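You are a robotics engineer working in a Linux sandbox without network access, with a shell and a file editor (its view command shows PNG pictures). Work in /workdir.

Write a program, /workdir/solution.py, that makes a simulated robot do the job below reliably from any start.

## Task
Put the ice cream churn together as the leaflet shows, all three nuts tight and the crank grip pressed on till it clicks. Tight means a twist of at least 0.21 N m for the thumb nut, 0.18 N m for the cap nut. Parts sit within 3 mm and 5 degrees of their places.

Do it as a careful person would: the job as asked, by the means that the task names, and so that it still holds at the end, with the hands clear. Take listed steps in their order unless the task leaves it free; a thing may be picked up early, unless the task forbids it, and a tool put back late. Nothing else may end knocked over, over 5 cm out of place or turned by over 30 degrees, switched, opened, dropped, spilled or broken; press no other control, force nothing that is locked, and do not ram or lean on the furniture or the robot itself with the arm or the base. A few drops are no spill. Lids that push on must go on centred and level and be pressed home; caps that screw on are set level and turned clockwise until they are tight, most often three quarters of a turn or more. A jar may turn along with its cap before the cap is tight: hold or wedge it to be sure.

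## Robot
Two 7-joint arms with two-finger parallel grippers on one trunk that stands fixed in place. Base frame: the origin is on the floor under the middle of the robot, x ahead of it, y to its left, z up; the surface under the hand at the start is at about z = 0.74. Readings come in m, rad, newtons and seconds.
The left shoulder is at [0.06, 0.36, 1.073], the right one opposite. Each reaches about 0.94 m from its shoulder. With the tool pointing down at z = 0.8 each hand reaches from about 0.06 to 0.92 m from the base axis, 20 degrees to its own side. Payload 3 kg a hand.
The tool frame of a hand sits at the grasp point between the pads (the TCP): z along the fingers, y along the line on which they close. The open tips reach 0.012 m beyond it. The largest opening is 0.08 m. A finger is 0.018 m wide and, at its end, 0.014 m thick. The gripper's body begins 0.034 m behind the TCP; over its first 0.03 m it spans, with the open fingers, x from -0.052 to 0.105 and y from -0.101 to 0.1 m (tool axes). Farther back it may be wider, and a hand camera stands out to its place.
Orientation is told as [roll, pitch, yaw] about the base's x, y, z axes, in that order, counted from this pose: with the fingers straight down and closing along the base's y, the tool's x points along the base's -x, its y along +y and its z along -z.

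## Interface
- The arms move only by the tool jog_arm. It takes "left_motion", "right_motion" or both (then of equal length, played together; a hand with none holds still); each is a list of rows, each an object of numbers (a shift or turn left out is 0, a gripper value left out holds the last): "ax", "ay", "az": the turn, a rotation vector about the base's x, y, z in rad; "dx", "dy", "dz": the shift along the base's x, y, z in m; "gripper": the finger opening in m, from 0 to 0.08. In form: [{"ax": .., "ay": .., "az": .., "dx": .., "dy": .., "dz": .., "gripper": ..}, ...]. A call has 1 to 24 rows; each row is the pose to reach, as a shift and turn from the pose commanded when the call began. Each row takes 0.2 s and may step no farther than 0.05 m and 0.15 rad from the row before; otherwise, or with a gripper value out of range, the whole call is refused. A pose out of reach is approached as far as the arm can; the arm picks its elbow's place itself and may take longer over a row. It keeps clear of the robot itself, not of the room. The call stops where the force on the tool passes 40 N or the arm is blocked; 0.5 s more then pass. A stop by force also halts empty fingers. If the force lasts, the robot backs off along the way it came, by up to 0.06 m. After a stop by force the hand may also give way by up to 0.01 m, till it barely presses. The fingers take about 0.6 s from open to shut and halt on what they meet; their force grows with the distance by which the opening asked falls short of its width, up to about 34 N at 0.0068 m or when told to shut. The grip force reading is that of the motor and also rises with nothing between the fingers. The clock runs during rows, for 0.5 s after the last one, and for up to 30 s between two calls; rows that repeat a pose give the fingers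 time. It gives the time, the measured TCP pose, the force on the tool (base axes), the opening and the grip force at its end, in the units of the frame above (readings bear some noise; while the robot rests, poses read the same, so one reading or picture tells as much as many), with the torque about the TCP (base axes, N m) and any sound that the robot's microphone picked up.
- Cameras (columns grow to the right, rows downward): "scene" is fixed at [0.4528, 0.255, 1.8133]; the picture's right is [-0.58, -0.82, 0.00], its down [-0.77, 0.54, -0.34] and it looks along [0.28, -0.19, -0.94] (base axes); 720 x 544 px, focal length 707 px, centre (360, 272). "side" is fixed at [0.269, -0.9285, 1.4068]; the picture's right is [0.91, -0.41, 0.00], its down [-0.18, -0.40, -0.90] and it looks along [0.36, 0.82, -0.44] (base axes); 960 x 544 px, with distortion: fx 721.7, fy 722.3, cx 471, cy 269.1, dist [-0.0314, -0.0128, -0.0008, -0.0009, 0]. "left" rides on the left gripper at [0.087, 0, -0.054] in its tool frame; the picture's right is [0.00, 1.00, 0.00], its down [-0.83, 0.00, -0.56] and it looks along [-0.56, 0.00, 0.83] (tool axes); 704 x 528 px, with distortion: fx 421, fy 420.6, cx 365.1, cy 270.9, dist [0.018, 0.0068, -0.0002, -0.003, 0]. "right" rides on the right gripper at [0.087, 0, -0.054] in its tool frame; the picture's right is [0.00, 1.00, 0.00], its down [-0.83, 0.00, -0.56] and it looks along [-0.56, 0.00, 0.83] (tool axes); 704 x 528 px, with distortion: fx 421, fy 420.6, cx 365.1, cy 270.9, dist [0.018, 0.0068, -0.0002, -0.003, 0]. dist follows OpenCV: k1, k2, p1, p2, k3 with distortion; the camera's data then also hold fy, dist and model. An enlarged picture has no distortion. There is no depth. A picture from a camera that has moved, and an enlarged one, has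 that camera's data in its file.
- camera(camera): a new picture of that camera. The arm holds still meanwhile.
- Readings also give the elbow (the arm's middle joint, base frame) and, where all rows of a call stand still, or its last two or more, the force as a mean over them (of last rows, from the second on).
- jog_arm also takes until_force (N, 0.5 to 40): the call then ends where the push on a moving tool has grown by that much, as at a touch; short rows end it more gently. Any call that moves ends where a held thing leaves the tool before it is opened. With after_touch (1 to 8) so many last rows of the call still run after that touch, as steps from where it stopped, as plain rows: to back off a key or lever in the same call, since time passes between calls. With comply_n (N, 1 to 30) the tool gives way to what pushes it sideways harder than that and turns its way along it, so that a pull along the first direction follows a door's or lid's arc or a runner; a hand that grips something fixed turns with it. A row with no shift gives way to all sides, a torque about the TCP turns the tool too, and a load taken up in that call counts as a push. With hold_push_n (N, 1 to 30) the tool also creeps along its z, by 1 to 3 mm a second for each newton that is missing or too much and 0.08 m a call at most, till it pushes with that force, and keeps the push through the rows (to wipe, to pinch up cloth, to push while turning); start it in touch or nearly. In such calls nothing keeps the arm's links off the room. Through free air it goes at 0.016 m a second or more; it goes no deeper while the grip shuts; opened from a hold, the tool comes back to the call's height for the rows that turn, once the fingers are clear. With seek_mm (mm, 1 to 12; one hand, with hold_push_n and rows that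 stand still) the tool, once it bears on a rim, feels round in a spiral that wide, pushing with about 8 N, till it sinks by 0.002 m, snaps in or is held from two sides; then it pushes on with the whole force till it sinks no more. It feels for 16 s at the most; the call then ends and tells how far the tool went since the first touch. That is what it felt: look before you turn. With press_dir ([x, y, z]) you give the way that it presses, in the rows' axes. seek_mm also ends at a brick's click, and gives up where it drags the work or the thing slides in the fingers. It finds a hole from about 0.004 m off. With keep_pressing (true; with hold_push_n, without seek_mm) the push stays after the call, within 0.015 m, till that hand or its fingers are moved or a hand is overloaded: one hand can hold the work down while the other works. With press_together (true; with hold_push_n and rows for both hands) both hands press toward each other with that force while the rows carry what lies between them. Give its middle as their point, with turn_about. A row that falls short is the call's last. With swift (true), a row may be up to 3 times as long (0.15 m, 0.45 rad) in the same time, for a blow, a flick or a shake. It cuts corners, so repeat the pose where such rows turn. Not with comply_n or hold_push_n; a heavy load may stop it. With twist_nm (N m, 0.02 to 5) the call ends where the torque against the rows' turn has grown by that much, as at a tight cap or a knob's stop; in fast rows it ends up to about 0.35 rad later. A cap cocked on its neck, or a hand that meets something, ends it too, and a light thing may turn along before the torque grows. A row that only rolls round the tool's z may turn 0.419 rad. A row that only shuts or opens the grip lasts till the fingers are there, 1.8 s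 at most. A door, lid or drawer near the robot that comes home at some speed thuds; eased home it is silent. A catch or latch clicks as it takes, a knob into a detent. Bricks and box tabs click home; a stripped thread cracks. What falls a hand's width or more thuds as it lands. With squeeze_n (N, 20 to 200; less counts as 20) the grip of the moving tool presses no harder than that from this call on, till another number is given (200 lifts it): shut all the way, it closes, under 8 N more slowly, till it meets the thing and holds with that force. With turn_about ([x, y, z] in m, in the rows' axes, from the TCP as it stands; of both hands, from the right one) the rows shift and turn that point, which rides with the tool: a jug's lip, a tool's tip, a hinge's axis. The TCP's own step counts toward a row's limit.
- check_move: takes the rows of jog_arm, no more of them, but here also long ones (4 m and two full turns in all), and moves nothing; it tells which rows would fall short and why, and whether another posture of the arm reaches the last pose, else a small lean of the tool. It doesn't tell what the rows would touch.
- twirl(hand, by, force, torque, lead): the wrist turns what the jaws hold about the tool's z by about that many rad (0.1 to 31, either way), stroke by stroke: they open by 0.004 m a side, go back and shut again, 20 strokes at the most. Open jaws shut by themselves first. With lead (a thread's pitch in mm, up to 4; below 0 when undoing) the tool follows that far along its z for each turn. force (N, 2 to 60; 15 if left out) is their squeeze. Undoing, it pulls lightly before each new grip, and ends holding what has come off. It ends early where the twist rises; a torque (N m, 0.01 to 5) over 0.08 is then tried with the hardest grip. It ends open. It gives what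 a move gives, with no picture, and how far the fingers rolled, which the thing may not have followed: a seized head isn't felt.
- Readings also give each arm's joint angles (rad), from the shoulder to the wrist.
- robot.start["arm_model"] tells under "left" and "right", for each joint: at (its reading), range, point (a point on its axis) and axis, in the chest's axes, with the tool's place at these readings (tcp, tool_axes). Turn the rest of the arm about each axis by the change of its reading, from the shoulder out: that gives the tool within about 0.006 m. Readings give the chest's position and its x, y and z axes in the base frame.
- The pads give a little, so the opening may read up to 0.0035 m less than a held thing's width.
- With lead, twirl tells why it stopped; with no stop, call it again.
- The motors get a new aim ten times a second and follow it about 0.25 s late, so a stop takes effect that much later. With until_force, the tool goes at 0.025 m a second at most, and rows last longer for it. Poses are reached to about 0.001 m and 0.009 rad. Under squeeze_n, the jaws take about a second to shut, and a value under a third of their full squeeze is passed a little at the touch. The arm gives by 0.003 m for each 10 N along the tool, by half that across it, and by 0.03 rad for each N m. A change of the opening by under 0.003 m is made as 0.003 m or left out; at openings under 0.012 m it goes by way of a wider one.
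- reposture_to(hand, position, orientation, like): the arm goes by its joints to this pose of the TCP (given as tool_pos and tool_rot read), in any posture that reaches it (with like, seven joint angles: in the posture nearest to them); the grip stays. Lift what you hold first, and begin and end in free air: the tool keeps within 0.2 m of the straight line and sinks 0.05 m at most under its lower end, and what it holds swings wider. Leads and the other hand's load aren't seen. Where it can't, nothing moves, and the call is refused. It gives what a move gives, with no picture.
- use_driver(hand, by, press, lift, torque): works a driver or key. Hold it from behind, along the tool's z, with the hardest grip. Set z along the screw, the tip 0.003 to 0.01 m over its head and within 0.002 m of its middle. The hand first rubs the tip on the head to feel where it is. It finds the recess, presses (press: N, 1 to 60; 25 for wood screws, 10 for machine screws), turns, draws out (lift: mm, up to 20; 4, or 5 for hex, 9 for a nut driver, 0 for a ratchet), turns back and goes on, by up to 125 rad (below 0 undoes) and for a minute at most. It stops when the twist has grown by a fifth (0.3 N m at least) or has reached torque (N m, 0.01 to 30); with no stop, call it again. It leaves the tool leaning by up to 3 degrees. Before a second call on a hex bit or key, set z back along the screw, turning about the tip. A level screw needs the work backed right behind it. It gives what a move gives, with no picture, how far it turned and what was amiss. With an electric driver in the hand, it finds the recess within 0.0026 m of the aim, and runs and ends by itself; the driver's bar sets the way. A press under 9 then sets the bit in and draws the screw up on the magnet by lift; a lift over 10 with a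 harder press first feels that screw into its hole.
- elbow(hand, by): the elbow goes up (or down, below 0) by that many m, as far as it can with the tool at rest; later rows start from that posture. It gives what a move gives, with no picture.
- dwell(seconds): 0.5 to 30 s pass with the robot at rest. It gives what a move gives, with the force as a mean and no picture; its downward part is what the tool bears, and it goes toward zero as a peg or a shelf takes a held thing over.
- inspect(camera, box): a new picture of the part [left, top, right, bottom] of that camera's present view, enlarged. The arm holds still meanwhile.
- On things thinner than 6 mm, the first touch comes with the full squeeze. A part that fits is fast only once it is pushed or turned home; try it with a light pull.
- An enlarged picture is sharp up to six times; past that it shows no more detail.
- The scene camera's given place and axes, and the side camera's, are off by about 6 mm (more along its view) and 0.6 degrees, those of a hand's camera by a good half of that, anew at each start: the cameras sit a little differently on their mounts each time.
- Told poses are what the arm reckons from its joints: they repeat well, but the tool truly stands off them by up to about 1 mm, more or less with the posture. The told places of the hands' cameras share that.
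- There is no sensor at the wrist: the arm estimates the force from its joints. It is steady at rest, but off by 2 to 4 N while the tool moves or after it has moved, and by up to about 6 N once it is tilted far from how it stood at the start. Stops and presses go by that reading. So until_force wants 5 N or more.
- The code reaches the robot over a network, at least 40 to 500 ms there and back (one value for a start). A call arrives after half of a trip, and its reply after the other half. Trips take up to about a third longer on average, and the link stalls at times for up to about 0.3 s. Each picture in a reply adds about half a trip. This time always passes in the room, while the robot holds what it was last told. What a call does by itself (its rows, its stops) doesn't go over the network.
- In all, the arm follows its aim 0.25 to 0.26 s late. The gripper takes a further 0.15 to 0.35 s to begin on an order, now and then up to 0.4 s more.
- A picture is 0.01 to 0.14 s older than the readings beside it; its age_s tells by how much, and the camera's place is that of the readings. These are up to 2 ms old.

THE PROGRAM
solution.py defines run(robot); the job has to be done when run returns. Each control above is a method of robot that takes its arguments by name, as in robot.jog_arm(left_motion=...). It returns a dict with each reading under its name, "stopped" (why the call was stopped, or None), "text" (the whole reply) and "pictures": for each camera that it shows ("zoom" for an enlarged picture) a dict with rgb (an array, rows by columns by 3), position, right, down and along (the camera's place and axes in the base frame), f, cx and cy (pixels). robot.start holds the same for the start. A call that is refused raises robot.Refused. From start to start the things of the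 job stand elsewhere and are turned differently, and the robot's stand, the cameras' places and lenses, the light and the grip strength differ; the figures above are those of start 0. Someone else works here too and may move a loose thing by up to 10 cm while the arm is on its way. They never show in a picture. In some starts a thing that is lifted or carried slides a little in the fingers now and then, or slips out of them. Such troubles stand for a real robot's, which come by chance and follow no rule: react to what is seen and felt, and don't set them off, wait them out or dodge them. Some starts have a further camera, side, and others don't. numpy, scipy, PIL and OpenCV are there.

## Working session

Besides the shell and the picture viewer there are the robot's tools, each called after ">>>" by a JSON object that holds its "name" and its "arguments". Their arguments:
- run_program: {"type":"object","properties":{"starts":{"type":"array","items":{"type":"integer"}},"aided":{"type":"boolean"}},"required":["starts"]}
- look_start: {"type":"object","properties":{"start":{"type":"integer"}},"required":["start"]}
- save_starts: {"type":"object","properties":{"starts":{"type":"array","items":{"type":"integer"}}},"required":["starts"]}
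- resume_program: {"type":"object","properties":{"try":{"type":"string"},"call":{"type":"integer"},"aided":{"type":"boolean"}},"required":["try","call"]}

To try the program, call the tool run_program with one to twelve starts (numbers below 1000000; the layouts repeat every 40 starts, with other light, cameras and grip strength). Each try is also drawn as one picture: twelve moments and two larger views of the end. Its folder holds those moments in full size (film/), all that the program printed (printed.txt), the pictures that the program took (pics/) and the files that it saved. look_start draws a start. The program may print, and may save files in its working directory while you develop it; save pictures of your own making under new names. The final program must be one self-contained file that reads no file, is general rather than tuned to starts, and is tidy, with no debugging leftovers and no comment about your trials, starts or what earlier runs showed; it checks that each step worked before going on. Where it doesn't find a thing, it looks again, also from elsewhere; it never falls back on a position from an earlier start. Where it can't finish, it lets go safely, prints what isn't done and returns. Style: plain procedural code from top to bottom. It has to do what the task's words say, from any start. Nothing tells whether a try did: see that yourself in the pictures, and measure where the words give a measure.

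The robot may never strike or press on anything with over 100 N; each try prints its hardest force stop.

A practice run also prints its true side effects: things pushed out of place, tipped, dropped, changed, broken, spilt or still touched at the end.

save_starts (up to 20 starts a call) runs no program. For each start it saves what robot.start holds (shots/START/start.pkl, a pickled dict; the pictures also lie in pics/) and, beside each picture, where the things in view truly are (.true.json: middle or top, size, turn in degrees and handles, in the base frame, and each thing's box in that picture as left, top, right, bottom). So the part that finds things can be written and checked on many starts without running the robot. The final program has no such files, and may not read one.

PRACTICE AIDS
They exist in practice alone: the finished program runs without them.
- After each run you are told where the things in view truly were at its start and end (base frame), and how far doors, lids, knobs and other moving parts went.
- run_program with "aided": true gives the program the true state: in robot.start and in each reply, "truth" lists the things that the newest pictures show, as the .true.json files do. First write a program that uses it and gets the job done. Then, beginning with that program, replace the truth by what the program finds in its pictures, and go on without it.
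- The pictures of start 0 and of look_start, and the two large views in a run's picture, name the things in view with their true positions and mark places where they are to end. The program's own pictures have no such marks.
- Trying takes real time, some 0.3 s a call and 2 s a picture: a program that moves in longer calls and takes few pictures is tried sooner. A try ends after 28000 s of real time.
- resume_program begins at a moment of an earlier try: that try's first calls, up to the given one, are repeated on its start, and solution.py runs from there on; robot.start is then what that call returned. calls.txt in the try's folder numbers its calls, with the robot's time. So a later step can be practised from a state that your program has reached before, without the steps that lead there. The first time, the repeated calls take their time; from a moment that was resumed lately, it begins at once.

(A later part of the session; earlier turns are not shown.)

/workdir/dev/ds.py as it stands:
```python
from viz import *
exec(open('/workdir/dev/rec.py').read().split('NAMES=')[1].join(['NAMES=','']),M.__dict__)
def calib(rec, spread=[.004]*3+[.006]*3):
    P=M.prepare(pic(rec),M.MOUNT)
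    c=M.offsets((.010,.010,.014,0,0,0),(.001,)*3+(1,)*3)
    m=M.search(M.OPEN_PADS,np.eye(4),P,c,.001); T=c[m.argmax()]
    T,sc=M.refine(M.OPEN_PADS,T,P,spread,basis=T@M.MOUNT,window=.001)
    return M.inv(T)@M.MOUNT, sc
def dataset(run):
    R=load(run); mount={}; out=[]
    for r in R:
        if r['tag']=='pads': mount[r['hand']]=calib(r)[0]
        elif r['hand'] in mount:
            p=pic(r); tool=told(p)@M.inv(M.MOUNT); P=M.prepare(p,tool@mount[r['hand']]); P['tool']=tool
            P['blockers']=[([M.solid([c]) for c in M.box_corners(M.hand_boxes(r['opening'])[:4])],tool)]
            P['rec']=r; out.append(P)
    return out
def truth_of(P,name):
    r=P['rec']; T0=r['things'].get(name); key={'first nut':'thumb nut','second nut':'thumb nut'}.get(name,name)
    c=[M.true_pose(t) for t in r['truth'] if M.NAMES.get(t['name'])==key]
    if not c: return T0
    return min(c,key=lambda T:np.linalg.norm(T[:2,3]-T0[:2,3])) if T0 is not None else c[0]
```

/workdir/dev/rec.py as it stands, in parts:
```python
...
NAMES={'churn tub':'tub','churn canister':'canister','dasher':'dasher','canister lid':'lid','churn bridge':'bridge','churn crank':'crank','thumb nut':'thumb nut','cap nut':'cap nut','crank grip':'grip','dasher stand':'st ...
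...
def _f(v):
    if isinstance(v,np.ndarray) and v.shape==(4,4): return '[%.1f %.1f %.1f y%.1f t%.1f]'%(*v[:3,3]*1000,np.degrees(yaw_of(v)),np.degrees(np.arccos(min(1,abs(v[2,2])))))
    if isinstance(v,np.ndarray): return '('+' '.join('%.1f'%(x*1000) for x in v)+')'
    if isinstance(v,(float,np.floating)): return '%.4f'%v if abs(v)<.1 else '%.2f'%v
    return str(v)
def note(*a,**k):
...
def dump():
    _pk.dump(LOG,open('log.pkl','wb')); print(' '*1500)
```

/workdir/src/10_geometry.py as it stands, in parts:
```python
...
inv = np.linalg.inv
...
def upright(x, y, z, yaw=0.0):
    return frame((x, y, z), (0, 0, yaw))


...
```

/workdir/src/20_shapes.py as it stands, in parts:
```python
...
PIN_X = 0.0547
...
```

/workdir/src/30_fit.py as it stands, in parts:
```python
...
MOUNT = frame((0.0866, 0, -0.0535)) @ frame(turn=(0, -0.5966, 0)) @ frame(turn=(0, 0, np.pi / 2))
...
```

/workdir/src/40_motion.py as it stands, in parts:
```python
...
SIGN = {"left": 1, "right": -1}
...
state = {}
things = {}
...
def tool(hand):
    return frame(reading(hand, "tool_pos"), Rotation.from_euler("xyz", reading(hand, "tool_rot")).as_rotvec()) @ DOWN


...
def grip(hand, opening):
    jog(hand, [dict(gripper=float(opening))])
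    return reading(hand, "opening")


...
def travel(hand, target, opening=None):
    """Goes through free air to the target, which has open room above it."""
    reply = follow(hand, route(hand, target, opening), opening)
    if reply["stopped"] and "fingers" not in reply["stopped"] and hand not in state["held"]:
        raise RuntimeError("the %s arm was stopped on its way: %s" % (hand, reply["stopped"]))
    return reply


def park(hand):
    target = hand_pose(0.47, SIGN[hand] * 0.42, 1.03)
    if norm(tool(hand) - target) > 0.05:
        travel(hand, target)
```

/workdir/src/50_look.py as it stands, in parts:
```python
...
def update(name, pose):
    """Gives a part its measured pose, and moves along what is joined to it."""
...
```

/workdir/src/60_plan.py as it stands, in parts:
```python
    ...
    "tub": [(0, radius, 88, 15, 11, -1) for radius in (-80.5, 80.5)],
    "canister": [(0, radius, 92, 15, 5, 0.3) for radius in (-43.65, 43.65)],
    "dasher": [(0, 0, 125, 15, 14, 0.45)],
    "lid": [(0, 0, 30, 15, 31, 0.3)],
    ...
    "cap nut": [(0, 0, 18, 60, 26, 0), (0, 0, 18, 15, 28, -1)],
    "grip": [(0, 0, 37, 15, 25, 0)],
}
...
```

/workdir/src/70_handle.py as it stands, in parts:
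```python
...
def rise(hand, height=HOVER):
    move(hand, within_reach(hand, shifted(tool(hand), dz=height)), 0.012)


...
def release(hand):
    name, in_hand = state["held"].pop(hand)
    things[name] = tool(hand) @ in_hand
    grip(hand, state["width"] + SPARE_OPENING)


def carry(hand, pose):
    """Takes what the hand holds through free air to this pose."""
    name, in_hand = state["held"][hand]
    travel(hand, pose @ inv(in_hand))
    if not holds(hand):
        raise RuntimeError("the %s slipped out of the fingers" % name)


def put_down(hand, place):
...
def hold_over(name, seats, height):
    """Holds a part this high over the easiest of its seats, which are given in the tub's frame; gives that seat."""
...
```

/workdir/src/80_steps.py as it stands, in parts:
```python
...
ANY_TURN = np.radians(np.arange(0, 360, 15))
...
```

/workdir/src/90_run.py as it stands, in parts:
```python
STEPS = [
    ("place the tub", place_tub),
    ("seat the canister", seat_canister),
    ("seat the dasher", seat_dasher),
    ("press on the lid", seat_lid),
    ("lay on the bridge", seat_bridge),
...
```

View /workdir/pics/m.png

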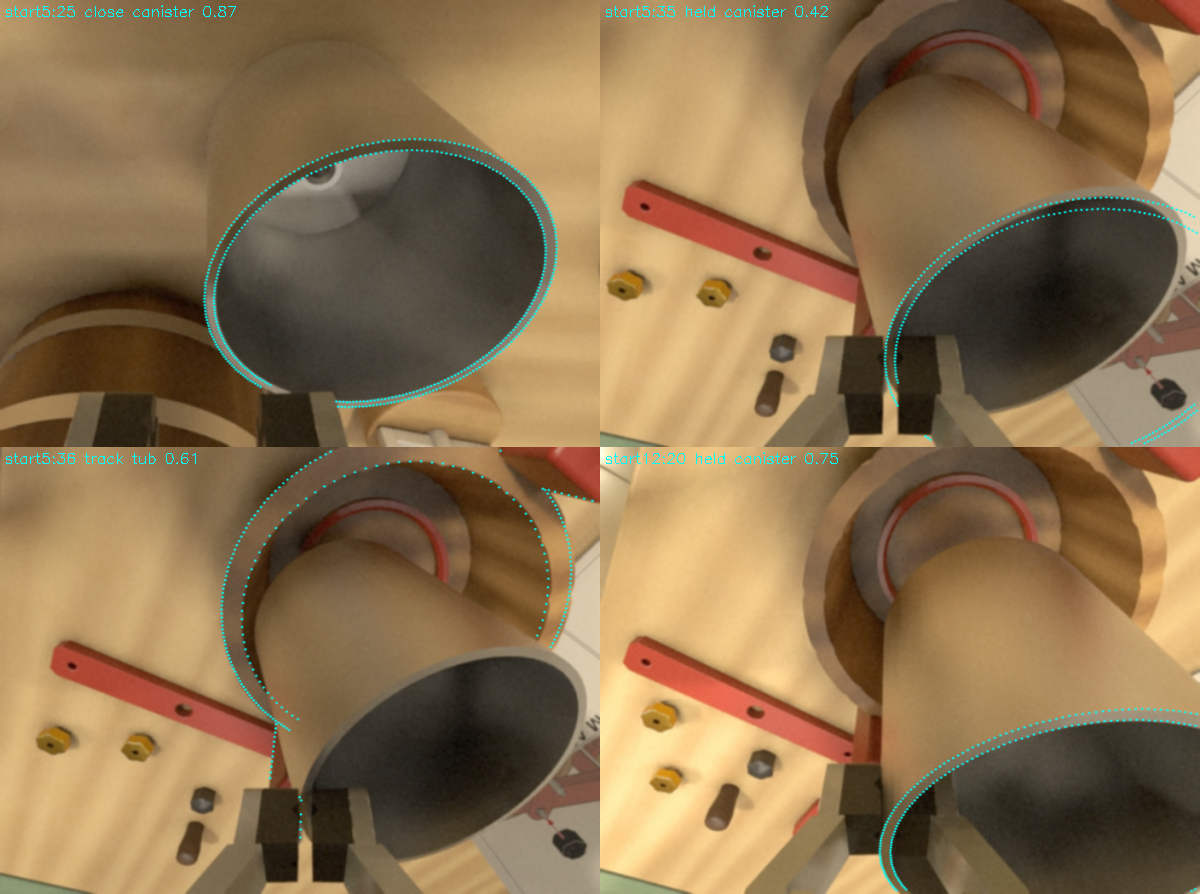

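```bash
cd /workdir
python3 - <<'EOF'
p='src/60_plan.py'; s=open(p).read()
s=s.replace('(0, radius, 92, 15, 5, 0.3)','(0, radius, 80, 15, 5, 0.3)')
s=s.replace('"dasher": [(0, 0, 125, 15, 14, 0.45)]','"dasher": [(0, 0, 122.5, 15, 14, 0.45)]')
s=s.replace('"grip": [(0, 0, 37, 15, 25, 0)]','"grip": [(0, 0, 30, 15, 25, 0)]')
open(p,'w').write(s)
EOF
cat > dev/fast.py <<'EOF'
def screw_down(name, place):
    release("left"); things[name]=place
def fork_crank(): pass
_confirm=confirm
def confirm(name, place):
    if 'nut' in name:
        things[name]=place; rise('left'); state['seated'].append(name)
    else: _confirm(name, place)
def seat_grip():
    pin = inv(things["tub"]) @ things["crank"] @ upright(PIN_X, 0, 0)
    seat = hold_over("grip", [upright(*pin[:2, 3], 0.16, turn) for turn in ANY_TURN], 0.046)
def square_crank(): pass
_holds=holds
def holds(hand):
    was=state['held'].get(hand)
    r=_holds(hand)
    if was and not r:
        T=tool(hand)@was[1]; key={'first nut':'thumb nut','second nut':'thumb nut'}.get(was[0],was[0])
        print('  EVENT lost',was[0],hand,'at',_f(T),'tub',_f(things['tub']))
        if hand=='left' or 1:
            rise(hand,.1); park(hand)
        for t in state['robot'].camera(camera='scene').get('truth',[]):
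            if NAMES.get(t['name'])==key: print('  EVENT truth',{k:t[k] for k in t if k not in('box',)})
    return r
def run(robot):
    state.update(robot=robot, readings=robot.start, held={}, seated=[], heard="", back=0.9, mount={hand: MOUNT for hand in SIGN})
    try:
        for title, step in STEPS[:-1]:
            for attempt in range(3):
                note('== '+title)
                try:
                    {'press on the grip':seat_grip}.get(title,step)(); break
                except RuntimeError as e:
                    print('  SETBACK',e)
                    if 'nowhere' in str(e) or attempt==2: return
                    if 'right' in state['held']: put_down('right',state['spot'])
                    if 'left' not in state['held']: grip('left',.06); rise('left')
    except Exception: _tb.print_exc(file=__import__('sys').stdout)
    finally: dump()
EOF
python3 - <<'EOF'
p='/workdir/src/70_handle.py'; s=open(p).read()
s=s.replace('''    name, in_hand = state["held"][hand]
    travel(hand, pose @ inv(in_hand))
    if not holds(hand):''','''    name, in_hand = state["held"][hand]
    if holds(hand):
        travel(hand, pose @ inv(in_hand))
    if not holds(hand):''')
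open(p,'w').write(s)
EOF
dev/mk dev/fast.py; timeout 500 python3 dev/test_plan.py 0 7 16 2>&1 | tail -40 | cut -c1-150
```

```text
1464 solution.py
0 18s tub -10,10 2s 0.8 | canist -0.2 | dasher 0.1 | lid -0.0 | bridge R1.8(l0.15 x10)>620,-219 1.3(l0.00 x40) | first  0.7 | second 0.6 | crank R3.0(
7 10s tub 0,0 2s  | canist -0.3 | dasher 0.0 | lid -0.4 | bridge 0.6(l0.00 x-40) | first  -0.3 | second 0.3 | crank R4.0(l0.60 x54)>680,-79 0.5 | cap 
16 11s tub -10,0 2s 0.6 | canist 0.0 | dasher 0.2 | lid -0.4 | bridge 1.2(l0.00 x-50) | first  0.1 | second R0.0>620,-159 0.5 | crank R4.1(l0.75 x54)>
```

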